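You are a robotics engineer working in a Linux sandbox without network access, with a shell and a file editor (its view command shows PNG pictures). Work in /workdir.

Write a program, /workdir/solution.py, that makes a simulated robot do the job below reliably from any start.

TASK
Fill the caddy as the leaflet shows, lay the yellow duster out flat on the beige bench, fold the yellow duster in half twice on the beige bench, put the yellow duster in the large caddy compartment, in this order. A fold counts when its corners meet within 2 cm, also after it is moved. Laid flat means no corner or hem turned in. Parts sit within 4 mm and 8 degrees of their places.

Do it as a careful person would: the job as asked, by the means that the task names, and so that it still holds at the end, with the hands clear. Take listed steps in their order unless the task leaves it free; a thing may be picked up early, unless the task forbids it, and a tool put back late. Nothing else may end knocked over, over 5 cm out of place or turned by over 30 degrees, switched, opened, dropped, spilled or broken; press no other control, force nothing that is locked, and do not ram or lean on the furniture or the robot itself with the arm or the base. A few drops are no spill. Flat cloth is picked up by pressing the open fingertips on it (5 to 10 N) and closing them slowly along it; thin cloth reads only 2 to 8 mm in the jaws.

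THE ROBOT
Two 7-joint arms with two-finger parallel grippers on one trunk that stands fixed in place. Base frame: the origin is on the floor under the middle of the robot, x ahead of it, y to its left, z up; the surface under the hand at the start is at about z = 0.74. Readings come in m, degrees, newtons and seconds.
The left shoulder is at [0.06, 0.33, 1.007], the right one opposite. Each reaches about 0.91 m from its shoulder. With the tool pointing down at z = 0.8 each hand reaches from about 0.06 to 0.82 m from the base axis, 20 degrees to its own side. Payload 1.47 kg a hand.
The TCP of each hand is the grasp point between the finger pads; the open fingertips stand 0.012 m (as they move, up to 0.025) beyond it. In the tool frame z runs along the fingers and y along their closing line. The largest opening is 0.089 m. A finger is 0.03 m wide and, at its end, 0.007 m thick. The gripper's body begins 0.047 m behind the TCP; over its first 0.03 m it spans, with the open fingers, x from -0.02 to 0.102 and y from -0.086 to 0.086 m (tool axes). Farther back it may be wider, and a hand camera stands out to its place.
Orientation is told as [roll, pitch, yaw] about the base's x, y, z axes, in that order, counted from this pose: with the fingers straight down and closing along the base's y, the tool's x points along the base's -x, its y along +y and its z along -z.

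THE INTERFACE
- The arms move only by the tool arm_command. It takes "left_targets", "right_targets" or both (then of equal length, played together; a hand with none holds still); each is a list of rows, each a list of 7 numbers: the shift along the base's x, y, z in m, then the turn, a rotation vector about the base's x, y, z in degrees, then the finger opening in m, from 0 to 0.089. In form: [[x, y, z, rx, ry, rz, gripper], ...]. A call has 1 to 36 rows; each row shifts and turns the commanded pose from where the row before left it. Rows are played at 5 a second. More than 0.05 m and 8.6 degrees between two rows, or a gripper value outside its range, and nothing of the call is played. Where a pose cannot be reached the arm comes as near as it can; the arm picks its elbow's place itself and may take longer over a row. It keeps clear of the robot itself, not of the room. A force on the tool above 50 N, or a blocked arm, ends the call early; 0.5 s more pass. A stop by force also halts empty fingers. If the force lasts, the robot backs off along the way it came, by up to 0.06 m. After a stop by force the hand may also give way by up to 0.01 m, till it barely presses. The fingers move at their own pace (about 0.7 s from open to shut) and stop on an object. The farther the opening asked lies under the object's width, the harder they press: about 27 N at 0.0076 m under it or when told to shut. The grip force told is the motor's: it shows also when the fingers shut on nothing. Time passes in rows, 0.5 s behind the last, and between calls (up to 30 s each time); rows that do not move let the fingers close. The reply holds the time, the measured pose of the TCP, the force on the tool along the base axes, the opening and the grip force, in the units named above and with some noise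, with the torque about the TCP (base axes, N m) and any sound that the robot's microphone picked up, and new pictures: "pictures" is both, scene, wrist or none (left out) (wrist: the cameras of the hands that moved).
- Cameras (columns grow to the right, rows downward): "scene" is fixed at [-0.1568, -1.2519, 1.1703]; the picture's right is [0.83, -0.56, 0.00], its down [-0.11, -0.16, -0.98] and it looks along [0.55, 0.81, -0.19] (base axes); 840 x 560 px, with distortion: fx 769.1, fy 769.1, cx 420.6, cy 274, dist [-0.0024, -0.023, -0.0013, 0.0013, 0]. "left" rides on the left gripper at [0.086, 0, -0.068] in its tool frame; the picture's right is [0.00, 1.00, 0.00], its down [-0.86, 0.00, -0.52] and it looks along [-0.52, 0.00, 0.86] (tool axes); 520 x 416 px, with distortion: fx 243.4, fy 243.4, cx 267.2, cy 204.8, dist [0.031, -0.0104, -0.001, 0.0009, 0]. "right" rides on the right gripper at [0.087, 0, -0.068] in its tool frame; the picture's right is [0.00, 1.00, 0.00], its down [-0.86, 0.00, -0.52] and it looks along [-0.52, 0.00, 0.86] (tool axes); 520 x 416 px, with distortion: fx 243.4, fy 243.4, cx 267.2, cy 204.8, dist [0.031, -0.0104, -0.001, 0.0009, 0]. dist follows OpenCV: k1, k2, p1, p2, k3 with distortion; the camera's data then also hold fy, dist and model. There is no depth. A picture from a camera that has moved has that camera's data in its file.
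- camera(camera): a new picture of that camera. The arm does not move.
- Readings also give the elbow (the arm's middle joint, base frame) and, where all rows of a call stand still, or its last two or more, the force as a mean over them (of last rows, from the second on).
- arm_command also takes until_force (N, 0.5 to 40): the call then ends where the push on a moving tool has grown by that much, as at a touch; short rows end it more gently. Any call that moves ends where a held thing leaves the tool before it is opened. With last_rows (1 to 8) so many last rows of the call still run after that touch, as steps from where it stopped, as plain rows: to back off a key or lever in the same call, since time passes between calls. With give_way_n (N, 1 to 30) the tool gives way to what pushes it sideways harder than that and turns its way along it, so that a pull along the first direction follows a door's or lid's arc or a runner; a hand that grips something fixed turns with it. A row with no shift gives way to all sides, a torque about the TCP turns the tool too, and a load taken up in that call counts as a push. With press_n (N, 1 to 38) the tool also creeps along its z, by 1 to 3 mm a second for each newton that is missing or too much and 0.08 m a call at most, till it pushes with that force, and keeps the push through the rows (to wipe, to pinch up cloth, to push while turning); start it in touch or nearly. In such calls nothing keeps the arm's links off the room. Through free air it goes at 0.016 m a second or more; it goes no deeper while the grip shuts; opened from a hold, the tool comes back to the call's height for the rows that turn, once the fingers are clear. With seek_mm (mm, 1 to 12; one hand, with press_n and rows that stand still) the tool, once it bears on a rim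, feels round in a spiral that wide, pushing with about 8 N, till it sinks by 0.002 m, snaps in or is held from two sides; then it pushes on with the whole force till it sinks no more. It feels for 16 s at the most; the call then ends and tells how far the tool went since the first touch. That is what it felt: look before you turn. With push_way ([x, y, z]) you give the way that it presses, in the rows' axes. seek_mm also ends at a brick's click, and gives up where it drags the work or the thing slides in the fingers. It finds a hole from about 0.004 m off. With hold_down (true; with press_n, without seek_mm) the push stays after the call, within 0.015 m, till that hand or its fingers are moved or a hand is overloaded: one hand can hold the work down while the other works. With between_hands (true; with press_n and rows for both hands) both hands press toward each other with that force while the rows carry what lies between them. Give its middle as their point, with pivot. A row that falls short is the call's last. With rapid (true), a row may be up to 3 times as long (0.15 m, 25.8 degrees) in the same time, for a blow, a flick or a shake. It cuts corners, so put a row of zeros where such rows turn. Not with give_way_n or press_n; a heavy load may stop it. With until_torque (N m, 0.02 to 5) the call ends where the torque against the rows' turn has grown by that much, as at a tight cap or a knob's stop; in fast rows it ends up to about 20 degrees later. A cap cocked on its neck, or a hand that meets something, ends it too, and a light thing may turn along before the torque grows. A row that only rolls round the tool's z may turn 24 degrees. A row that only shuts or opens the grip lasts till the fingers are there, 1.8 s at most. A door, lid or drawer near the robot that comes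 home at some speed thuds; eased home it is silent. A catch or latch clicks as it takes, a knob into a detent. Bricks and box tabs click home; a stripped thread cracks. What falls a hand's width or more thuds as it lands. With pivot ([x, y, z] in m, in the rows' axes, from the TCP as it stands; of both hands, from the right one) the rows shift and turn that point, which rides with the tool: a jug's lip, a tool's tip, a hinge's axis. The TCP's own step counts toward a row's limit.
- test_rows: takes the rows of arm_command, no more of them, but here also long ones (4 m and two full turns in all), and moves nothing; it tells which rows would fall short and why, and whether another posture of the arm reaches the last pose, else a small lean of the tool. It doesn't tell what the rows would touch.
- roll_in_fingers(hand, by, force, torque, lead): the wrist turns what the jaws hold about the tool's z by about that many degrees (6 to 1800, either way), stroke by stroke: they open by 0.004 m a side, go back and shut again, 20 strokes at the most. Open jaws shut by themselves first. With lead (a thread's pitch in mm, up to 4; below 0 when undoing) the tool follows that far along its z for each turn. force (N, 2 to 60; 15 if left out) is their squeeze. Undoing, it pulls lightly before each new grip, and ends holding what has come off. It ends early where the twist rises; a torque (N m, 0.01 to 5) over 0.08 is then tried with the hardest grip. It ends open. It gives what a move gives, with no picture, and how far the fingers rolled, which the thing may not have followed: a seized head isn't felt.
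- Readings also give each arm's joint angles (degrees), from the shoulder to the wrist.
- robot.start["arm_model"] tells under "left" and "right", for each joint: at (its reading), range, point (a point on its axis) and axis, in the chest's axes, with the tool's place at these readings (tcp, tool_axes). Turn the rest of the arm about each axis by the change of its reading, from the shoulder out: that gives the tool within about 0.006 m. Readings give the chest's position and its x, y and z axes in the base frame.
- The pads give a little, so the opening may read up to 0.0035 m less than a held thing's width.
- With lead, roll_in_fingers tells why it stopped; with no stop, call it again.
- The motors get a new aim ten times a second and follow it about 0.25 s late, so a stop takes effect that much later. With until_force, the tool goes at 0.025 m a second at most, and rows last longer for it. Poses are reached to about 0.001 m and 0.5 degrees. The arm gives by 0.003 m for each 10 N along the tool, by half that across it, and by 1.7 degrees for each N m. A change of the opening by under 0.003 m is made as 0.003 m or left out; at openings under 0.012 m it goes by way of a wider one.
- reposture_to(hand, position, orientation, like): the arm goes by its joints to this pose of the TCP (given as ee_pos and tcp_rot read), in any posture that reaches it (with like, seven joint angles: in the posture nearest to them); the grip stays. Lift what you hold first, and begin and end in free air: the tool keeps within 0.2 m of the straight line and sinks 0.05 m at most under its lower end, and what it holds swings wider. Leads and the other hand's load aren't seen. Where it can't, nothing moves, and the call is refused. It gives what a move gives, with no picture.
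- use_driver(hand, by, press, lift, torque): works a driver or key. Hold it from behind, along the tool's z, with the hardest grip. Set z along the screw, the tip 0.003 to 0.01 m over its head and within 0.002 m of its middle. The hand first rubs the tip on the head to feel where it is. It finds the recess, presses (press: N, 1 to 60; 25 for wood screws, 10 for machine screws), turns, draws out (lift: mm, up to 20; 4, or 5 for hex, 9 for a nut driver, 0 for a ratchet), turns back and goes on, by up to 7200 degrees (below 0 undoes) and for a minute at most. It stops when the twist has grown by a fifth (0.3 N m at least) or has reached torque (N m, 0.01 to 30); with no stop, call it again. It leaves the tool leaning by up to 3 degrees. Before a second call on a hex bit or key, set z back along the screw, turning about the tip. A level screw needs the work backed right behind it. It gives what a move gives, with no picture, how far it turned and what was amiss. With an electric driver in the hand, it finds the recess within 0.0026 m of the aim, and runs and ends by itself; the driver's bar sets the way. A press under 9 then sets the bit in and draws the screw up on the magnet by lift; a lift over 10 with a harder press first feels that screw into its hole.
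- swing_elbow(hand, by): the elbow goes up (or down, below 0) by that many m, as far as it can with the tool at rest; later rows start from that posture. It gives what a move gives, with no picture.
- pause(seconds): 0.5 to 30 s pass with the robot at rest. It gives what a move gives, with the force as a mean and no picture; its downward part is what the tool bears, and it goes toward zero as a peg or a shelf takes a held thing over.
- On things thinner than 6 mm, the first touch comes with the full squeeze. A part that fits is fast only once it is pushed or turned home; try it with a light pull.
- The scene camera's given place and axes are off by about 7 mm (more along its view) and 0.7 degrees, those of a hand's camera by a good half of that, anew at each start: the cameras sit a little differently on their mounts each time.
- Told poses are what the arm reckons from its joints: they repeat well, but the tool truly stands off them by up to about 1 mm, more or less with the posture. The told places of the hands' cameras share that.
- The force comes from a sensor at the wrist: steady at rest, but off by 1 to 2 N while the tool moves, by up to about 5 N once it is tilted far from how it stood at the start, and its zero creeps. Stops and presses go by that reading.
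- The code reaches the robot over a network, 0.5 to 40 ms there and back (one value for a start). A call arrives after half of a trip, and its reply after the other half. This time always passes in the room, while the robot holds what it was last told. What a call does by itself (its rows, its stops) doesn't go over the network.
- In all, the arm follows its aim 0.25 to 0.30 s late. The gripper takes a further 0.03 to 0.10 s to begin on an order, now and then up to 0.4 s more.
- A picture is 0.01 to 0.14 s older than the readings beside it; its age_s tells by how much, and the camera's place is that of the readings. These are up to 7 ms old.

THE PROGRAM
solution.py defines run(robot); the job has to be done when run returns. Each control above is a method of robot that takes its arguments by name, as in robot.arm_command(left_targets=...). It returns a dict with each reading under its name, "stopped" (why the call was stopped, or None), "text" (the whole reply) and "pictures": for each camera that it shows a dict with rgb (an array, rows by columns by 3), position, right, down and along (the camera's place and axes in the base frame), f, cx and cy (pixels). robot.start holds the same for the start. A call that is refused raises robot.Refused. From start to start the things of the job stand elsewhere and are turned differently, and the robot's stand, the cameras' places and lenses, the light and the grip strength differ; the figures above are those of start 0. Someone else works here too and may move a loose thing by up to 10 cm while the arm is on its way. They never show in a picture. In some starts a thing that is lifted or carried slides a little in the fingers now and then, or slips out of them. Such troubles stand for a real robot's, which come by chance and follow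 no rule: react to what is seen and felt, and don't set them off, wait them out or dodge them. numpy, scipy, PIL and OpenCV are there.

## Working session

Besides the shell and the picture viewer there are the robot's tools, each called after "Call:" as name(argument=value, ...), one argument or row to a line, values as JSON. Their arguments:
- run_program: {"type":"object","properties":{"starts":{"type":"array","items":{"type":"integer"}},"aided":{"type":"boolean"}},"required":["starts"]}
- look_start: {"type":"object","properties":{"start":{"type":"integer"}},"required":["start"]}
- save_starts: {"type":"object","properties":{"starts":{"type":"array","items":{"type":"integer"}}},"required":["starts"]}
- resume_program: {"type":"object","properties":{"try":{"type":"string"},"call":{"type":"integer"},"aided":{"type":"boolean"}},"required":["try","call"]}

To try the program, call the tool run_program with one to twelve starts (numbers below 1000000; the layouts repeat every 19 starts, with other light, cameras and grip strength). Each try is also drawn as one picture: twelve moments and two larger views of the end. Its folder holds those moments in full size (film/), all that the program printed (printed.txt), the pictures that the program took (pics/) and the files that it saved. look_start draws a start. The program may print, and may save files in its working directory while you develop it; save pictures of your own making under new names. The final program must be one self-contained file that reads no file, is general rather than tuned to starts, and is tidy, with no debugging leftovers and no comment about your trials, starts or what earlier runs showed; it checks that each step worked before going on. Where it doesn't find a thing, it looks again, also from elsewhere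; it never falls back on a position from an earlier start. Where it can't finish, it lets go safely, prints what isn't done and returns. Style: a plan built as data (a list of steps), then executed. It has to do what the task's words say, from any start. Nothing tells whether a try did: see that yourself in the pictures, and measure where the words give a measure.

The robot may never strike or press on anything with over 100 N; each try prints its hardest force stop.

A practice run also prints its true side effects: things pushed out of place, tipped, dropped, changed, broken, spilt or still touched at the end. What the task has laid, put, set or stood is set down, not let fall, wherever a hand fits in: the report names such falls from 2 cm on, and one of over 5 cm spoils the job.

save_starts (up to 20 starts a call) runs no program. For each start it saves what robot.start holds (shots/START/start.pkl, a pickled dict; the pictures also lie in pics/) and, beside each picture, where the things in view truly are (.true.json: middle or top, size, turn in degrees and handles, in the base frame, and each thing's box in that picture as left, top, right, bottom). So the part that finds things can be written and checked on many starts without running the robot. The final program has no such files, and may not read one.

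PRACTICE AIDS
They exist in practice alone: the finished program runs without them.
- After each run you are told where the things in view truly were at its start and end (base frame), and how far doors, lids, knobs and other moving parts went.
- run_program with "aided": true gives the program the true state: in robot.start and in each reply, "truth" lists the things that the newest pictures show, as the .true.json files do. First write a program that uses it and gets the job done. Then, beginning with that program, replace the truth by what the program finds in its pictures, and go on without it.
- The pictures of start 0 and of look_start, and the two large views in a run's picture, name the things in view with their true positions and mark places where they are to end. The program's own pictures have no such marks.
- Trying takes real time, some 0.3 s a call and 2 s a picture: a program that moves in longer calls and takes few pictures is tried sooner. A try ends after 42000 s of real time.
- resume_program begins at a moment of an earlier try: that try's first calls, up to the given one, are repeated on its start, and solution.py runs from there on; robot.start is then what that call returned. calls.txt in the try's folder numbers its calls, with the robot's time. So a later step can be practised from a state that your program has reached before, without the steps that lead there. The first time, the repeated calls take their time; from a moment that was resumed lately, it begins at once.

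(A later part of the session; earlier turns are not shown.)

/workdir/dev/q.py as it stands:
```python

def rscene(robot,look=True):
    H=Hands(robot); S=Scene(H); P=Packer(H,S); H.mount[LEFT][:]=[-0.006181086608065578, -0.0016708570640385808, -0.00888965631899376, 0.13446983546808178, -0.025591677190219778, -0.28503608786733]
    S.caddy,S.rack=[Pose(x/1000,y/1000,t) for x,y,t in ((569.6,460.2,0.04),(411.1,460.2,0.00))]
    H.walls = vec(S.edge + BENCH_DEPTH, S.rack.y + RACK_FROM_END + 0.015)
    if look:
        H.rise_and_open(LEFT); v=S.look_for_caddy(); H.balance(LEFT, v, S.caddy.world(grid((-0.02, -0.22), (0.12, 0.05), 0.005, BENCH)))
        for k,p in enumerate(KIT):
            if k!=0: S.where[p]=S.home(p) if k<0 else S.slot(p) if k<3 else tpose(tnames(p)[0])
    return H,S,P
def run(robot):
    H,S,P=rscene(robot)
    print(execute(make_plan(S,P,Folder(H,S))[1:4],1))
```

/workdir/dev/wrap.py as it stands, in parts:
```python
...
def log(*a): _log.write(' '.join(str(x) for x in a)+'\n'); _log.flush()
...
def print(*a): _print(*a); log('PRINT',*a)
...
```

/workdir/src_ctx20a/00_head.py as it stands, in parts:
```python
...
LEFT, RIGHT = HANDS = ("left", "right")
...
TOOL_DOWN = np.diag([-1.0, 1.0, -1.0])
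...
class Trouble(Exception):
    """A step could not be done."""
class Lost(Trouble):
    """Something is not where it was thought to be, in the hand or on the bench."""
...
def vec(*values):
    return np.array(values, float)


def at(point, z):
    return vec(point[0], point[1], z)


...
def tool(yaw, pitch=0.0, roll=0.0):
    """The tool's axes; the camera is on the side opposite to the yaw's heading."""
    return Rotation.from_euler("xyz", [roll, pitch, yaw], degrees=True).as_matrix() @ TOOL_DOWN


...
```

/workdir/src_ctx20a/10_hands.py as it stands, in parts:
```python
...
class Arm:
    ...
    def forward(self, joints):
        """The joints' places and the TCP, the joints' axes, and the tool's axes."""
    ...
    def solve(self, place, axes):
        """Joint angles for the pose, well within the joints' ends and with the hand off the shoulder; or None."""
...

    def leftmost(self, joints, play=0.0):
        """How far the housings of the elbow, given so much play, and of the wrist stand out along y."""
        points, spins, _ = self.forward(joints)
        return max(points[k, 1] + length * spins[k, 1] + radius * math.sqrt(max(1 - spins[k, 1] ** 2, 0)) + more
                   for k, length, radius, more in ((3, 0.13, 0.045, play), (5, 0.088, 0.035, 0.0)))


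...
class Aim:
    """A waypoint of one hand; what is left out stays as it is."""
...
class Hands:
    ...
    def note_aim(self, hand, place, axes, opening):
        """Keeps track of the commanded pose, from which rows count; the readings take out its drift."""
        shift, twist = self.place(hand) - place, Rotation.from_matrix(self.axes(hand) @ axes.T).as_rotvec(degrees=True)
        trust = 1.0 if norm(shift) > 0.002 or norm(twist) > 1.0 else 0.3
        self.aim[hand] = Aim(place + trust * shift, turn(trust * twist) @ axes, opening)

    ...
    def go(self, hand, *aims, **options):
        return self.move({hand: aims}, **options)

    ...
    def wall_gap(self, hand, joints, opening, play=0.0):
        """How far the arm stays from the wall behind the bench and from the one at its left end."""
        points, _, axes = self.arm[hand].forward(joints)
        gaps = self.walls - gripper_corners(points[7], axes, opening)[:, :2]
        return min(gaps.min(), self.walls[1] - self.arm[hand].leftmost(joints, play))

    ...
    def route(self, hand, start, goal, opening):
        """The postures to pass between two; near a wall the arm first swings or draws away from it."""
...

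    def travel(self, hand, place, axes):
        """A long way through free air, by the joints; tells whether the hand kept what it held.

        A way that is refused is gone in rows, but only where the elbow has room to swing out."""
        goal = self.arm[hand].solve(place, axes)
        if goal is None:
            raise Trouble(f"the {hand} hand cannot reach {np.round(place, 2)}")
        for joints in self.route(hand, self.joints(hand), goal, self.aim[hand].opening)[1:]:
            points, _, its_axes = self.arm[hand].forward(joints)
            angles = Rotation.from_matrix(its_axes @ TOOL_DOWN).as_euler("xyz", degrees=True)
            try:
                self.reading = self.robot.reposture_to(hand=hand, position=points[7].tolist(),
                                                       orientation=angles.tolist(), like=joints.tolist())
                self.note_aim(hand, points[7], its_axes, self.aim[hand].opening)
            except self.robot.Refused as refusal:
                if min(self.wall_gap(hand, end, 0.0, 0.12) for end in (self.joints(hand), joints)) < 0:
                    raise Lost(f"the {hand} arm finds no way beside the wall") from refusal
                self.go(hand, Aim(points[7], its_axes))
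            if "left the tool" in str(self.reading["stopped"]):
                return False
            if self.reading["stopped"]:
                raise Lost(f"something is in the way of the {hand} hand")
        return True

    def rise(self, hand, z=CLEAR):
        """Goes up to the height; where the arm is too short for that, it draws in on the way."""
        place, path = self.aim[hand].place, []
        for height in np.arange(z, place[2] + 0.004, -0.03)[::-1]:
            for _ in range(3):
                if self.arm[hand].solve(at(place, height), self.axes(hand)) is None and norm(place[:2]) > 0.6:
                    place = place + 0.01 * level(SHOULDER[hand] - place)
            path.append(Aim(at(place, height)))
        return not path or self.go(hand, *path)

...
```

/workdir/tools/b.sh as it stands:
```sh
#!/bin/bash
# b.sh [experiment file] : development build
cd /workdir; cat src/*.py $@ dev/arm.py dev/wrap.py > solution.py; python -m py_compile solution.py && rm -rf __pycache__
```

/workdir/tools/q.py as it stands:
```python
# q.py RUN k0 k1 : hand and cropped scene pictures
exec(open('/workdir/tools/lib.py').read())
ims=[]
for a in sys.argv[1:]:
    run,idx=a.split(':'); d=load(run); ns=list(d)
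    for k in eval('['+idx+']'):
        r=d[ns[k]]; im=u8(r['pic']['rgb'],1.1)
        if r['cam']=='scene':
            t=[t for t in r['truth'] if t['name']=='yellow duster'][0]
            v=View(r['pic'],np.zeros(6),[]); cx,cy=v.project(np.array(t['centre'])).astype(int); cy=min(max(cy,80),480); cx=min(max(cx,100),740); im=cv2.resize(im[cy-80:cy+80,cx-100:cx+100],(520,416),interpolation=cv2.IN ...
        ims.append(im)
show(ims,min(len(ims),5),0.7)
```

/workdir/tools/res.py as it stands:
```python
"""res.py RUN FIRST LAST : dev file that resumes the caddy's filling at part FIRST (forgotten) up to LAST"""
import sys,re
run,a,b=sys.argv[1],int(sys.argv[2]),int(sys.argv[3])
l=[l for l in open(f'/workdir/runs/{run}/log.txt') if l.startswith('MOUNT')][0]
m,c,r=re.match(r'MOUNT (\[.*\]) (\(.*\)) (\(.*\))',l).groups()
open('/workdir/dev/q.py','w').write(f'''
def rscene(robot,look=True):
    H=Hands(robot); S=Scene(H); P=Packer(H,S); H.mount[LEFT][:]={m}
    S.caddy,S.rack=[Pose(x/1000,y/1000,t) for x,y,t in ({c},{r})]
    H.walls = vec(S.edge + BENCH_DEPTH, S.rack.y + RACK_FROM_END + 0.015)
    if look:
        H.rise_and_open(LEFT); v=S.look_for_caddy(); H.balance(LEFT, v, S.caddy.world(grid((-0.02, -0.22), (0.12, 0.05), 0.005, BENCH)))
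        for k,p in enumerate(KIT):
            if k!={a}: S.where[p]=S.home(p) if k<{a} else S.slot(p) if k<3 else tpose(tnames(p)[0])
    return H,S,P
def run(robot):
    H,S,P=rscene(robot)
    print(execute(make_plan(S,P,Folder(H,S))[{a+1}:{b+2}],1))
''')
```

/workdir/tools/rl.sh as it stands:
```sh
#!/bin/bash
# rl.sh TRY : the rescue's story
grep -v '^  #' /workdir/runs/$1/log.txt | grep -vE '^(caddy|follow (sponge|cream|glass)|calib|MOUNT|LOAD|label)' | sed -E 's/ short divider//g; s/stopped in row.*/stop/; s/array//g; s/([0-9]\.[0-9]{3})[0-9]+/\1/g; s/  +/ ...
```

View /workdir/viz/m.png

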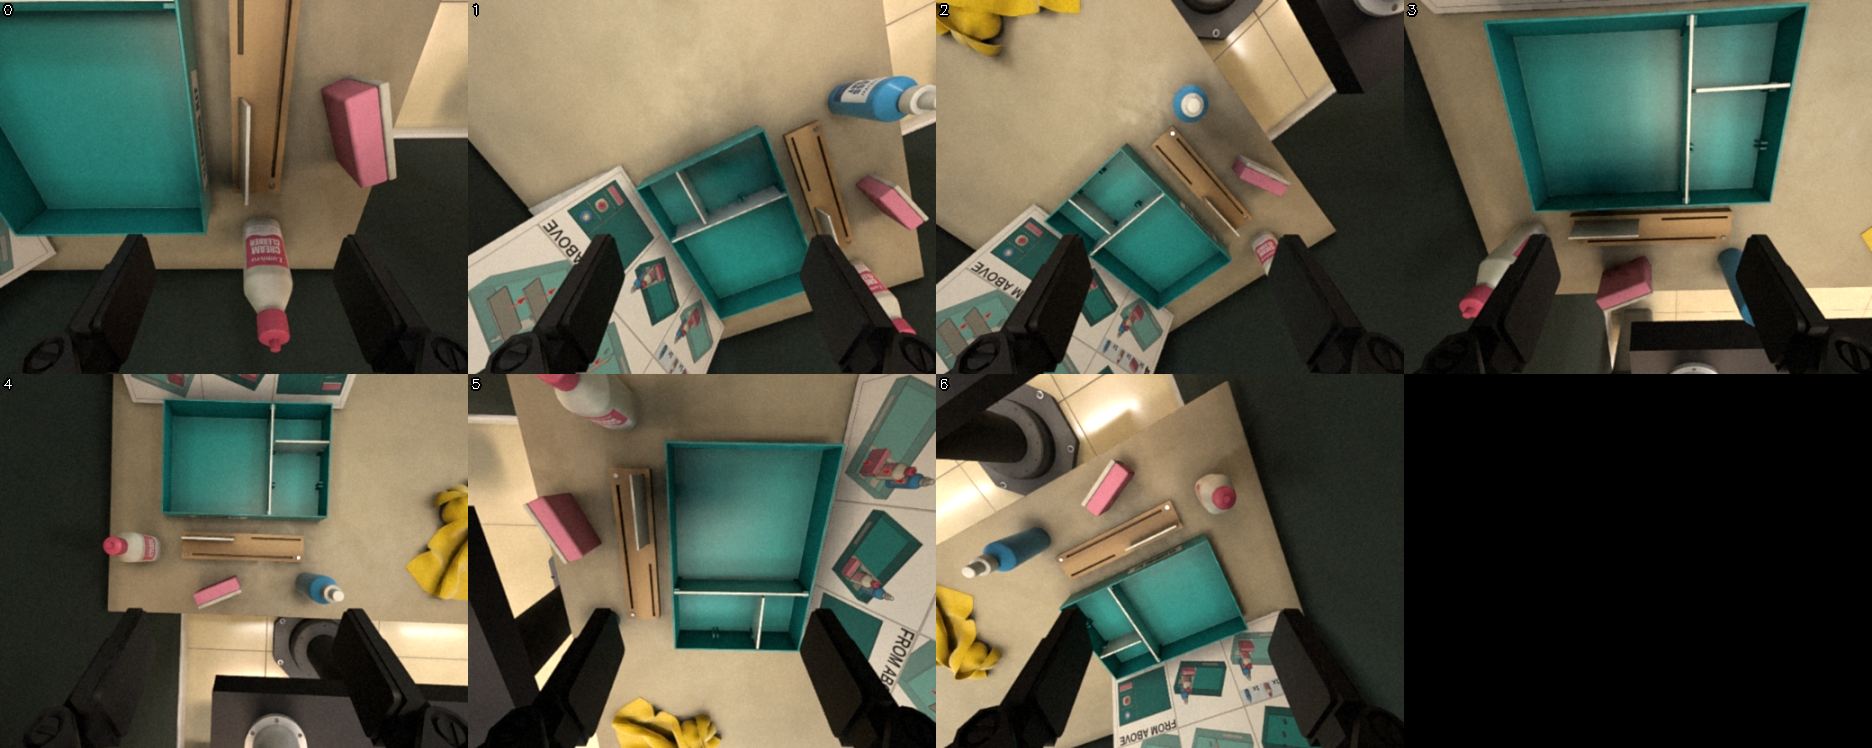

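```bash
cd /workdir && tools/rl.sh 120_start608 | sed -n 18,80p | cut -c1-170; grep -n "no way beside" -B7 runs/120_start608/log.txt | cut -c1-330 | head -40
```

```text
INHAND far gripped [-0.7 1.2 -0.5] yaw 0 tilt 0 w 0.003 25.0 
DROP far 0.33 [([-135, 70, 25], -90.0, 1), ([-34, -101, 5], -161.0, 90)]
follow far 6 0.29 (528.4,200.6,-0.03) (100.6,-46.5,-70.97)
LOCATE 234 1.0 [0.629 0.152 0.745] 98
LOCATE 411 1.0 [0.630 0.152 0.746] 95
STUDY far at [0.63 0.153 0.746] err [ 1.3 -1.3 1.2] tilt 95/90
CLEAR long divider
follow long divider 1 1.0 (664.2,209.6,89.55) (0.4,1.3,0.45)
follow long divider 1 0.99 (664.3,209.7,89.57) (0.3,1.3,0.43)
INHAND long divider gripped [-1.3 -0.7 -1.8] yaw 0 tilt 0 w 0.002 24.9 
ASIDE long divider [0.467 0.015 0.762] (82.256, ([ 0., -0., 0.]))
INHAND long divider down [-2. 0.8 -2. ] yaw 1 tilt 0 w 0.002 24.8 
LOCATE 377 1.0 [0.489 0.013 0.742] 93
STUDY long divider at [0.49 0.013 0.742] err [ 0.8 -1. 1.1] tilt 93/90
DRAG far [0.015 0.005 0. ] (3.940e-15, ([-0., -0., 0.]))
REACH -0.006 stop
LOCATE 182 1.0 [0.640 0.157 0.746] 93
STUDY far at [0.64 0.157 0.746] err [ 1.4 -0.6 1.4] tilt 93/90
RESCUE far J(0.044) [0.026 0.032 0.765 ] (-161.955, ([-4.648, 14.261, 0. ])) None 0.0
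REACH -0.001 stop
INHAND far gripped [-1.6 -0.7 -0.8] yaw 123 tilt 87 w 0.043 28.0 BIG
INHAND far lifted [-1.9 -1.1 0.3] yaw -28 tilt 88 w 0.043 28.1 BIG
LOST far [0.570 0.061 1.006] 0.0 19.5
PRINT Looking again: the far is not in the hand.
follow far 6 0.3 (528.4,200.4,-0.10) (0.3,125.6,0.10)
LOCATE 148 1.0 [ 0.564 -0.052 0.742] 96
LOCATE 326 0.99 [ 0.564 -0.052 0.741] 86
STUDY far at [ 0.565 -0.053 0.742] err [0.9 0.3 0.8] tilt 86/90
RESCUE long divider J(0.044) [-0.026 0.007 0.765 ] (82.566, ([14.873, -1.942, 0. ])) None 0.0
REACH -0.002 stop
INHAND long divider gripped [-1.1 0.4 -1. ] yaw 1 tilt 90 w 0.043 27.7 BIG
INHAND long divider lifted [-0.2 0.3 -0.7] yaw -152 tilt 90 w 0.043 28.1 BIG
CUT 140.5 1.2 -13.7 -154.2
INHAND long divider handed [-0.4 -0.6 -0.5] yaw 0 tilt 44 w 0.002 25.1 BIG
DOWN long divider (0.0,0.0,0.00) 0.003 [-0.01, 0.01, 0.0]
INHAND long divider down [-2. -0.3 2.4] yaw 1 tilt 0 w 0.002 24.0 
follow long divider 3 0.99 (663.0,211.1,89.58) (-0.1,1.0,0.42)
SITS long divider (0.5,-0.0,0.03) true (-0.0,-0.0,0.00)
RESCUE far J(0.044) [-0.026 -0.032 0.765 ] (5.717, ([ 1.491, -14.925, 0. ])) None 0.0
REACH -0.002 stop
INHAND far gripped [ 1. -0.3 -1.3] yaw 179 tilt 90 w 0.043 27.9 BIG
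INHAND far lifted [ 1. 0.3 -0.8] yaw 13 tilt 89 w 0.043 27.7 BIG
PRINT Looking again: the left arm finds no way beside the wall.
follow far 6 0.29 (528.4,196.9,-0.09) (0.4,129.1,0.09)
LOCATE 120 1.0 [ 0.503 -0.057 0.744] 84
LOCATE 302 1.0 [ 0.504 -0.058 0.742] 94
STUDY far at [ 0.504 -0.059 0.743] err [ 0.1 -0.6 1.6] tilt 94/90
RESCUE far J(0.044) [0.026 0.017 0.765 ] (-120.295, ([12.949, -7.568, 0. ])) None 0.0
REACH -0.002 stop
INHAND far gripped [-1. -0.8 -1.4] yaw -46 tilt 90 w 0.043 27.2 BIG
INHAND far lifted [-0.9 -0.8 -1.1] yaw -90 tilt 90 w 0.043 27.6 BIG
CUT 134.8 -1.0 25.1 -109.6
INHAND far handed [ 0.4 -0.4 1.4] yaw 0 tilt 45 w 0.002 24.8 BIG
PRINT Looking again: the left arm finds no way beside the wall.
follow far 6 0.29 (528.5,196.8,0.01) (0.5,129.2,-0.01)
LOCATE 67 0.99 [ 0.527 -0.154 0.744] 81
LOCATE 213 0.99 [ 0.526 -0.154 0.743] 98
STUDY far at [ 0.527 -0.154 0.744] err [ 0.7 -0. -1.2] tilt 98/83
DRAG far [0.04 0.001 0. ] (-6.275e-15, ([ 0., -0., 0.]))
REACH -0.011 stop
LOCATE 140 1.0 [ 0.565 -0.152 0.741] 91
STUDY far at [ 0.565 -0.153 0.741] err [-0. 0.3 -1.6] tilt 91/89
RESCUE far J(0.044) [-0.026 -0.032 0.765 ] (-73.692, ([-14.396, -4.212 , 0. ])) None 0.0
404-INHAND far short divider gripped [ 1.  -0.3 -1.3] yaw 179 tilt 90 w 0.0439 27.9 BIG
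405-  #315 491s/500 lift_off<rescue<fit l:[ 0.5336 -0.056  0.796 ] [ -0.2 -15.  6. ] F[-0.3 0. -0.2] T[-0.04 -0.05 -0.02] w0.0439 j[41, 33, 0, 104, -20, 34, -117]
406-LOAD far short divider 0.2 -0.2
407-  #316 492s/502 lift_off<rescue<fit l:[ 0.5322 -0.0564 0.8579] [ 0.4 -15.1  5.4] F[ 0. -0.5 0. ] T[0.04 0.  0.01] w0.0439 j[40, 27, 2, 102, -19, 42, -119]
408-  #317 camera left tin<rescue<fit
409-INHAND far short divider lifted [ 1.   0.3 -0.8] yaw 13 tilt 89 w 0.0439 27.7 BIG
410-  #318 494s/504 rise<come_down_to<hand_over l:[ 0.533 -0.0557 0.9503] [ 0.4 -15.1  5.5] F[ 0.  0. -0.2] T[-0.03 -0.01 -0.01] w0.0439 j[39, 21, 5, 96, -16, 55, -123]
411:PRINT Looking again: the left arm finds no way beside the wall.
--
482-  #374 582s/593 hand_over<put_from_edges<rescue l:[0.5706 0.0428 1.0173] [ -0.2 -44.9 -90.1] F[-0.3 -0.2 -0.2] T[0.02 0.05 0.05] w0.0295 j[14, 12, 1, 104, 51, 61, 81]
483-  #375 584s/595 grip<hand_over<put_from_edges l:[0.5708 0.0428 1.0172] [ -0.2 -44.8 -89.9] F[ 0.6 -0.5 -0.2] T[0.04 0.05 0.1 ] w0.0029 j[14, 12, 1, 104, 51, 61, 81]
484-  #376 586s/597 grip<hand_over<put_from_edges r:[ 0.5705 -0.0184 1.0482] [ 0.3 -45.  89.9] F[ 2.2 0.3 -0.4] T[0.01 0.23 0.24] w0.03 j[19, 12, -1, 100, 50, 63, 86]
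485-  #377 587s/599 hand_over<put_from_edges<rescue r:[ 0.5709 -0.0682 1.0984] [ 0.1 -45.  89.9] F[ 2.2 0.2 -0.6] T[0.04 0.23 0.24] w0.03 j[15, 8, -4, 97, 48, 72, 87]
486-  #378 590s/602 travel<park<hand_over r:[ 0.3893 -0.5301 1.057 ] [ -0.2  -0.2 -179.8] F[ 1.1 -0.4 -0.5] T[0.06 0.14 0.02] w0.03 j[-30, -18, -2, 120, 0, 78, -31]
487-  #379 camera left tin<hand_over<put_from_edges
488-INHAND far short divider handed [ 0.4 -0.4  1.4] yaw 0 tilt 45 w 0.0029 24.8 BIG
489:PRINT Looking again: the left arm finds no way beside the wall.
--
582-  #452 727s/766 hand_over<put_from_edges<rescue l:[0.5698 0.0428 1.0168] [ -0.1 -44.9 -90. ] F[-0.1 0. -0.2] T[0.01 0.07 0.03] w0.0295 j[11, 12, 5, 105, 50, 60, 81]
583-  #453 729s/768 grip<hand_over<put_from_edges l:[0.5707 0.0436 1.0168] [ -0.3 -44.9 -89.9] F[ 1.5 -0.2 -0.3] T[ 0.  0.12 -0.01] w0.0029 j[11, 12, 5, 105, 50, 61, 81]
584-  #454 730s/769 grip<hand_over<put_from_edges r:[ 0.5699 -0.0197 1.0483] [ -0.8 45.2 -91.9] F[ 2.7 0.6 -0.3] T[-0.03 0.29 0.29] w0.03 j[10, 11, 8, 102, 48, 60, -92]
585-  #455 732s/771 hand_over<put_from_edges<rescue r:[ 0.5704 -0.0696 1.0978] [ -0.7 45.2 -91.9] F[2.5 0.8 0.1] T[-0.09 0.26 0.27] w0.03 j[6, 8, 6, 98, 47, 70, -92]
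586-  #456 734s/773 travel<park<hand_over r:[ 0.3897 -0.5302 1.0572] [  0.1  0. -180. ] F[ 1.4 0.7 -0.5] T[-0.1  0.21 0.03] w0.03 j[-29, -18, -2, 121, -1, 78, -31]
587-  #457 camera left tin<hand_over<put_from_edges
588-INHAND far short divider handed [-0.4 -0.3  5.7] yaw -180 tilt 41 w 0.0029 24.7 BIG
589:PRINT Looking again: the left arm finds no way beside the wall.
```

```bash
cd /workdir && grep -n -i "refus" runs/120_start608/calls.txt | cut -c1-400 | head; sed -n 316,322p runs/120_start608/calls.txt | cut -c1-300; grep -il "refus" runs/1[01]*/log.txt | head; grep -n "Refus" dev/*.py | head; grep -n "LOST far" -B12 runs/120_start608/log.txt | cut -c1-300 | head -30
```

```text
316 492.1 s arm_command
317 492.2 s camera
318 493.6 s arm_command
319 495.2 s arm_command
320 496.9 s reposture_to
321 497.7 s arm_command
322 497.7 s camera
runs/101_start576/log.txt
dev/wrap.py:22:    def __init__(s,r): s._r=r; s.start={"arm_model":ARM,**r.start}; s.Refused=r.Refused; s.n=0; s.last={}; s.t0=_tm.time(); s.clock=0; s.note(r.start)
275-REACH -0.0016 stopped in row 26 (left hand): the force on the tool changed by as much as was asked; the commanded pose now lies on the row's line, as far along as the tool got
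276-  #216 329s/331 rescue<fit l:[0.6707 0.1668 0.7696] [  0.1 -15. -161.9] F[-0.1 0.1 1.3] T[0.  0.03 0. ] w0.0556 j[11, 57, 2, 62, 6, 74, 28]
277-  #217 331s/333 grip<rescue<fit l:[0.6708 0.1668 0.7715] [  0.2 -14.7 -161.9] F[ 0.7 -0.3 3.3] T[0.05 0.08 0. ] w0.0439 j[11, 57, 2, 62, 6, 74, 28]
278-  #218 camera left tin<rescue<fit
279-INHAND far short divider gripped [-1.6 -0.7 -0.8] yaw 123 tilt 87 w 0.0439 28.0 BIG
280-  #219 332s/336 lift_off<rescue<fit l:[0.6697 0.1672 0.7995] [ -0.1 -15. -161.8] F[-0.3 -0.3 0.1] T[ 0.07 -0.02 -0.01] w0.0439 j[11, 55, 2, 61, 6, 78, 29]
281-LOAD far short divider -0.1 0.1
282-  #220 333s/337 lift_off<rescue<fit l:[0.6707 0.1675 0.8602] [ -0.2 -15.1 -161.8] F[-0.7 -0.4 -0.9] T[ 0.08 -0.03 -0.01] w0.0439 j[11, 52, 2, 56, 6, 85, 30]
283-  #221 camera left tin<rescue<fit
284-INHAND far short divider lifted [-1.9 -1.1  0.3] yaw -28 tilt 88 w 0.0439 28.1 BIG
285-  #222 334s/340 rise<come_down_to<hand_over l:[0.6612 0.1701 0.9495] [ -0.1 -15. -161.8] F[-0.2 0.1 0.4] T[ 0.02 -0.02 0. ] w0.0439 j[11, 48, 2, 47, 6, 97, 31]
286-  #223 337s/344 travel<come_down_to<hand_over l:[0.5703 0.0613 1.0064] [ -0.5 -60. -89.3] F[-0.1 0. -0.2] T[0.02 0.1 0.02] w0.0 j[7, 13, 2, 110, 68, 67, 64] heard: thud stopped (left hand): the held thing left the tool; the commanded pose is now the measured one
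287:LOST far short divider [0.5703 0.0613 1.0064] 0.0 19.5
```

```bash
cd /workdir && cat dev/wrap.py | sed -n 15,70p | cut -c1-260; cat > dev/t.py <<'E'
def run(robot):
    H,S,P=rscene(robot,False)
    H.aim[LEFT].opening=0.0
    print('walls',H.walls,H.joints(LEFT))
    for yaw in (-89.5,):
      for pitch in (-60,-30):
        place,axes=vec(0.5703,0.0613 if pitch==-60 else 0.03,1.0064),tool(yaw,pitch)
        goal=H.arm[LEFT].solve(place,axes); way=H.route(LEFT,H.joints(LEFT),goal,0.0)
        print(pitch,[np.round(j) for j in way],[round(H.wall_gap(LEFT,j,0.0),3) for j in way])
    for joints in way[1:]:
        points,_,ax=H.arm[LEFT].forward(joints); angles=Rotation.from_matrix(ax@TOOL_DOWN).as_euler('xyz',degrees=True)
        try: print(robot.reposture_to(hand=LEFT,position=points[7].tolist(),orientation=angles.tolist(),like=joints.tolist())['text'][:200])
        except robot.Refused as r: print('REF',r)
E
python tools/res.py 120_start608 1 2 && tools/b.sh dev/q.py dev/t.py
```

```text
def tnames(part): return {'long divider':['long divider'],'sponge':['pink sponge'],'cream cleaner':['cream cleaner bottle'],'glass spray':['glass spray bottle']}.get(part.name,['short divider0','short divider1'])
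def tslide(part,held):
    ts=[TRUTH[n] for n in tnames(part) if n in TRUTH]
    if not ts: return ''
    t=max(ts,key=lambda t:t['centre'][2]); d=held.sees(Pose(*t['centre'][:2],t['yaw']+90))
    return f"{replace(d,lift=0)} dz{(t['centre'][2]+t['size'][2]/2-held.lift-part.shape.top)*1000:.0f} tilt{t.get('tilt')}"
class _Rec:
    def __init__(s,r): s._r=r; s.start={"arm_model":ARM,**r.start}; s.Refused=r.Refused; s.n=0; s.last={}; s.t0=_tm.time(); s.clock=0; s.note(r.start)
    def note(s,r):
        k=0
        for t in r.get('truth') or []:
            n=t['name']
            if n=='short divider': n+=str(k); k+=1
            TRUTH[n]=t
    def __getattr__(s,name):
        f=getattr(s._r,name)
        def call(**kw):
            r=f(**kw); s.n+=1; s.note(r); s.clock=r.get('clock',s.clock)
            fr=_sys._getframe(1); names=[]
            while fr and len(names)<3:
                n=fr.f_code.co_name
                if n not in ('play','move','go','look','shift','<module>','<lambda>','run','_run','<listcomp>','<genexpr>') and fr.f_code.co_filename==call.__code__.co_filename: names.append(n)
                fr=fr.f_back
            tag='<'.join(names)
            if name=='camera':
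                p=r['pictures'][kw['camera']]
                _pk.dump({'tag':tag,'cam':kw['camera'],'truth':r.get('truth'),'reading':{k:v for k,v in getattr(s,'last',{}).items() if k not in('pictures','text')},'pic':dict(p)},open(f'v_{s.n:04d}.pkl','wb'))
                log(f'  #{s.n} camera {kw["camera"]} {tag}')
            elif name=='test_rows': log(f'  #{s.n} test {tag}',[str(v)[:110] for k,v in r.items() if 'short' in k])
            else:
                s.last=r
                hs=[h for h in HANDS if h+'_targets' in kw or kw.get('hand')==h] or HANDS
                ex=[l[:150] for l in r['text'].split('\n') if not l.startswith(('clock','left_','right_','chest')) and 'joints allow' not in l]
                log(f'  #{s.n} {s.clock:.0f}s/{_tm.time()-s.t0:.0f} {tag}',*[f"{h[0]}:{np.array(r[h+'_ee_pos'])} {np.array(r[h+'_tcp_rot'])} F{np.array(r[h+'_wrist_force'])} T{np.array(r[h+'_torque'])} w{r[h+'_grip_width']} j{np.round(r[h+'_joint angles']).ast
            return r
        return call
_run=run
def run(robot):
    try: _run(_Rec(robot))
    except Exception as e: log(_tb.format_exc()); print("CRASH",repr(e))
def tcloth():
    t=TRUTH.get('yellow duster')
    if not t: return ''
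    C=np.array(t['own_corners']); g=[round(norm(C[i]-C[j])*1000) for i,j in ((0,1),(1,2),(2,3),(3,0),(0,2),(1,3))]
    return f"open {t['lies_open']} top {t['top_z']} gaps {g} at {np.round(C.mean(0)[:2],3)} z {[int(z*1000-741) for z in C[:,2]]}"
def tnear(p):
    t=TRUTH.get('yellow duster')
    if not t: return ''
    d=np.linalg.norm((np.array(t['own_corners'])-p)[:,:2],axis=1); return f"c{d.argmin()}:{d.min()*1000:.0f}"
Pinch.__repr__=lambda p:f"({p.point[0]:.3f},{p.point[1]:.3f},{wrap(p.yaw):.0f})"
def peek(H,tag,cam='scene'):
    H.robot.camera(camera=cam); t=TRUTH.get('yellow duster')
    if t: C=np.array(t['own_corners']); log('PEEK',tag,tcloth().split(' at ')[0],np.round((C-vec(*C.mean(0)[:2],0.741))*1000).astype(int).tolist())
def tin(H,part,grip,tag):
    H.look(LEFT); ts=[TRUTH[n] for n in tnames(part) if n in TRUTH]
    if not ts: return
```

Call:
resume_program(
  try="120_start608",
  call=318,
  aided=true,
)

```text
start 608: the program ran to its end; ended at 499 s after 1 calls; force stops 0; side effects: kit short is still touched; picture: runs/123_start608/film.png
truly, at the start (base frame, m): caddy middle [0.663, 0.256, 0.765], turned -90.0 degrees; long divider middle [0.494, 0.26, 0.765], turned -90.0 degrees; short divider middle [0.529, 0.326, 0.765], turned -90.0 degrees; short divider middle [0.529, 0.194, 0.765], turned -90.0 degrees; glass spray bottle middle [0.418, 0.305, 0.816], turned 104.0 degrees; cream cleaner bottle middle [0.545, 0.462, 0.811], turned -123.0 degrees; pink sponge middle [0.414, 0.115, 0.77], turned 27.0 degrees; yellow duster middle [0.604, -0.171, 0.756], its own corners [[0.657, -0.09, 0.742], [0.719, -0.166, 0.741], [0.494, -0.203, 0.741], [0.604, -0.07, 0.745]], 33% lying open; beige bench top [0.68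, -0.43, 0.74], turned -90.0 degrees; large caddy compartment top [0.663, 0.31, 0.743], turned -90.0 degrees
truly, at the end (base frame, m): caddy middle [0.662, 0.257, 0.765], turned -90.0 degrees; long divider middle [0.662, 0.211, 0.766], turned 0.0 degrees; short divider middle [0.529, 0.326, 0.765], turned -90.0 degrees; short divider middle [0.568, -0.006, 0.989], turned -91.0 degrees; glass spray bottle middle [0.418, 0.305, 0.816], turned 104.0 degrees; cream cleaner bottle middle [0.545, 0.462, 0.811], turned -123.0 degrees; pink sponge middle [0.414, 0.115, 0.77], turned 27.0 degrees; yellow duster middle [0.604, -0.171, 0.756], its own corners [[0.657, -0.09, 0.742], [0.719, -0.166, 0.741], [0.494, -0.203, 0.741], [0.604, -0.07, 0.748]], 33% lying open; beige bench top [0.68, -0.43, 0.74], turned -90.0 degrees; large caddy compartment top [0.663, 0.311, 0.743], turned -90.0 degrees; leaflet middle [0.885, 0.236, 0.873], turned -89.0 degrees
walls [0.9805 0.54  ] [  38.8   20.7    4.6   96.   -16.1   54.6 -123.1]
-60 [array([  39.,   21.,    5.,   96.,  -16.,   55., -123.]), array([  9.,  13.,   0., 110.,  68.,  67.,  64.])] [np.float64(0.183), np.float64(0.093)]
-30 [array([  39.,   21.,    5.,   96.,  -16.,   55., -123.]), array([ 21.,  14.,   0., 100.,  33.,  59.,  97.])] [np.float64(0.183), np.float64(0.116)]
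clock: 498.9
left_ee_pos: [0.5696, 0.0299, 1.0063]
left_tcp_rot: [0.0, -30.0, -89.5]
left_wrist_force: [-0.1, -0.3, -0.1]
left_torque: [0.07, 0.04, 0.0]
left_grip_width: 0.0439
left_grip_force: 27.7
l
```

```bash
cd /workdir && cat > dev/t.py <<'E'
def run(robot):
    H,S,P=rscene(robot,False)
    H.aim[LEFT].opening=0.0
    A=H.arm[LEFT]; start=H.joints(LEFT); goal=A.solve(vec(0.5703,0.0613,1.0064),tool(-89.5,-60))
    print([np.round(A.forward(j)[0][7],2).tolist() for j in np.linspace(start,goal,7)])
    for joints in (goal,(start+goal)/2,goal,start,(start+goal)/2,start):
        points,_,ax=H.arm[LEFT].forward(joints); angles=Rotation.from_matrix(ax@TOOL_DOWN).as_euler('xyz',degrees=True)
        try: print(robot.reposture_to(hand=LEFT,position=points[7].tolist(),orientation=angles.tolist(),like=joints.tolist())['left_joint angles'])
        except robot.Refused as r: print('REF',r)
E
tools/b.sh dev/q.py dev/t.py
```

```text
(no output)
```

Call:
resume_program(
  try="120_start608",
  call=318,
  aided=true,
)

```text
start 608: the program ran to its end; ended at 505 s after 6 calls; force stops 0; side effects: kit short is still touched; picture: runs/124_start608/film.png
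truly, at the start (base frame, m): caddy middle [0.663, 0.256, 0.765], turned -90.0 degrees; long divider middle [0.494, 0.26, 0.765], turned -90.0 degrees; short divider middle [0.529, 0.326, 0.765], turned -90.0 degrees; short divider middle [0.529, 0.194, 0.765], turned -90.0 degrees; glass spray bottle middle [0.418, 0.305, 0.816], turned 104.0 degrees; cream cleaner bottle middle [0.545, 0.462, 0.811], turned -123.0 degrees; pink sponge middle [0.414, 0.115, 0.77], turned 27.0 degrees; yellow duster middle [0.604, -0.171, 0.756], its own corners [[0.657, -0.09, 0.742], [0.719, -0.166, 0.741], [0.494, -0.203, 0.741], [0.604, -0.07, 0.745]], 33% lying open; beige bench top [0.68, -0.43, 0.74], turned -90.0 degrees; large caddy compartment top [0.663, 0.31, 0.743], turned -90.0 degrees
truly, at the end (base frame, m): caddy middle [0.662, 0.257, 0.765], turned -90.0 degrees; long divider middle [0.662, 0.211, 0.766], turned 0.0 degrees; short divider middle [0.529, 0.326, 0.765], turned -90.0 degrees; short divider middle [0.564, -0.052, 0.922], turned 5.0 degrees; glass spray bottle middle [0.418, 0.305, 0.816], turned 104.0 degrees; cream cleaner bottle middle [0.545, 0.462, 0.811], turned -123.0 degrees; pink sponge middle [0.414, 0.115, 0.77], turned 27.0 degrees; yellow duster middle [0.604, -0.171, 0.756], its own corners [[0.657, -0.09, 0.742], [0.719, -0.166, 0.741], [0.494, -0.203, 0.741], [0.604, -0.07, 0.748]], 33% lying open; beige bench top [0.68, -0.43, 0.74], turned -90.0 degrees
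[[0.53, -0.06, 0.95], [0.53, -0.02, 0.94], [0.52, -0.0, 0.93], [0.52, 0.01, 0.94], [0.53, 0.03, 0.95], [0.54, 0.04, 0.98], [0.57, 0.06, 1.01]]
REF it found no way there; nothing moved
[27.0, 17.0, -1.0, 102.6, 27.1, 61.4, -30.1]
[10.9, 12.9, -1.8, 110.2, 68.7, 66.7, 63.9]
REF it found no way there; nothing moved
[22.4, 16.7, 4.1, 103.3, 25.8, 60.3, -29.1]
[36.8, 20.8, 6.9, 96.0, -17.3, 54.7, -122.4]
```

```bash
cd /workdir && python - <<'E'
s=open('src/10_hands.py').read()
a=s.index('    def travel(self'); b=s.index('    def rise(self')
s=s[:a]+'''    def reposture(self, hand, joints):
        """Goes to the posture by the joints, unless a long way is refused; tells whether it went.

        A short way that is refused is gone in rows, but only where the elbow has room to swing out."""
        points, _, axes = self.arm[hand].forward(joints)
        angles = Rotation.from_matrix(axes @ TOOL_DOWN).as_euler("xyz", degrees=True)
        try:
            self.reading = self.robot.reposture_to(hand=hand, position=points[7].tolist(),
                                                   orientation=angles.tolist(), like=joints.tolist())
            self.note_aim(hand, points[7], axes, self.aim[hand].opening)
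        except self.robot.Refused as refusal:
            log('REFUSED',refusal,np.round(self.joints(hand)),np.round(joints))  #DEV
            if abs(joints - self.joints(hand)).max() > 50:
                return False
            if min(self.wall_gap(hand, end, 0.0, 0.12) for end in (self.joints(hand), joints)) < 0:
                raise Lost(f"the {hand} arm finds no way beside the wall") from refusal
            self.go(hand, Aim(points[7], axes))
        return True

    def travel(self, hand, place, axes):
        """A long way through free air, in halves where it is refused; tells whether the hand kept what it held."""
        goal = self.arm[hand].solve(place, axes)
        if goal is None:
            raise Trouble(f"the {hand} hand cannot reach {np.round(place, 2)}")
        way = self.route(hand, self.joints(hand), goal, self.aim[hand].opening)[1:]
        for _ in range(30):
            if not self.reposture(hand, way[0]):
                way.insert(0, self.arm[hand].half_way(self.joints(hand), way[0]))
            elif "left the tool" in str(self.reading["stopped"]):
                return False
            elif self.reading["stopped"]:
                break
            elif way.pop(0) is goal:
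                return True
        raise Lost(f"something is in the way of the {hand} hand")

'''+s[b:]
s=s.replace('''    def leftmost(self''','''    def half_way(self, start, goal):
        """A posture between two, with the tool no lower than midway."""
        (first, _, _), (points, _, axes), (last, _, _) = map(self.forward, np.linspace(start, goal, 3))
        raised = self.solve(at(points[7], max(points[7, 2], (first[7, 2] + last[7, 2]) / 2)), axes)
        return (start + goal) / 2 if raised is None else raised

    def leftmost(self''')
open('src/10_hands.py','w').write(s)
E
grep -n "rise_and_open\|let_go" src/*.py | cut -c1-140; cat src/90_plan.py
```

```text
src/10_hands.py:235:    def rise_and_open(self, hand):
src/10_hands.py:253:    def let_go(self, hand):
src/50_scene.py:209:        self.hands.rise_and_open(LEFT)
src/60_caddy.py:44:        self.hands.rise_and_open(LEFT)
src/60_caddy.py:161:            self.hands.let_go(hand)
src/60_caddy.py:320:        hands.rise_and_open(LEFT)
src/60_caddy.py:367:            hands.let_go(RIGHT)
src/60_caddy.py:390:        hands.rise_and_open(LEFT)
src/80_duster.py:70:        hands.rise_and_open(LEFT)
src/90_plan.py:48:            hands.let_go(hand)


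# ---------------------------------------------------------------- the job

@dataclass
class Step:
    """One step of the job. Its action checks its own result; if that fails, the job goes back to the step named."""
    name: str
    action: Callable
    again_from: str = None


def make_plan(scene, packer, folder):
    survey, spread = "find the kit", "lay the duster out flat"
    return [Step(survey, scene.survey, again_from=survey),
            *[Step(f"put the {part.name} in its place", partial(packer.fit, part)) for part in KIT],
            Step("check the filled caddy", packer.review),
            Step(spread, folder.spread, again_from=spread),
            Step("fold the duster in half", folder.halve, again_from=spread),
            Step("fold the duster in half again", folder.quarter, again_from=spread),
            Step("put the duster in the large compartment", folder.stow, again_from=spread),
            Step("check the caddy once more", packer.review)]


def execute(plan, retries=5):
    """Works through the plan; gives the steps that are not done."""
    names, index = [step.name for step in plan], 0
    while index < len(plan):
        try:
            log('STEP',names[index])  #DEV
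            plan[index].action()
            index += 1
        except Trouble as trouble:
            print(f"Could not {names[index]}: {trouble}.")
            if plan[index].again_from is None or retries == 0:
                break
            index, retries = names.index(plan[index].again_from), retries - 1
    return names[index:]


def run(robot):
    hands = Hands(robot)
    scene = Scene(hands)
    hands.park(RIGHT)
    undone = execute(make_plan(scene, Packer(hands, scene), Folder(hands, scene)))
    for hand in HANDS:
        with suppress(Trouble):
            hands.let_go(hand)
            hands.park(hand)
    print("Not done: " + "; ".join(undone) + "." if undone else "The job is done.")
```

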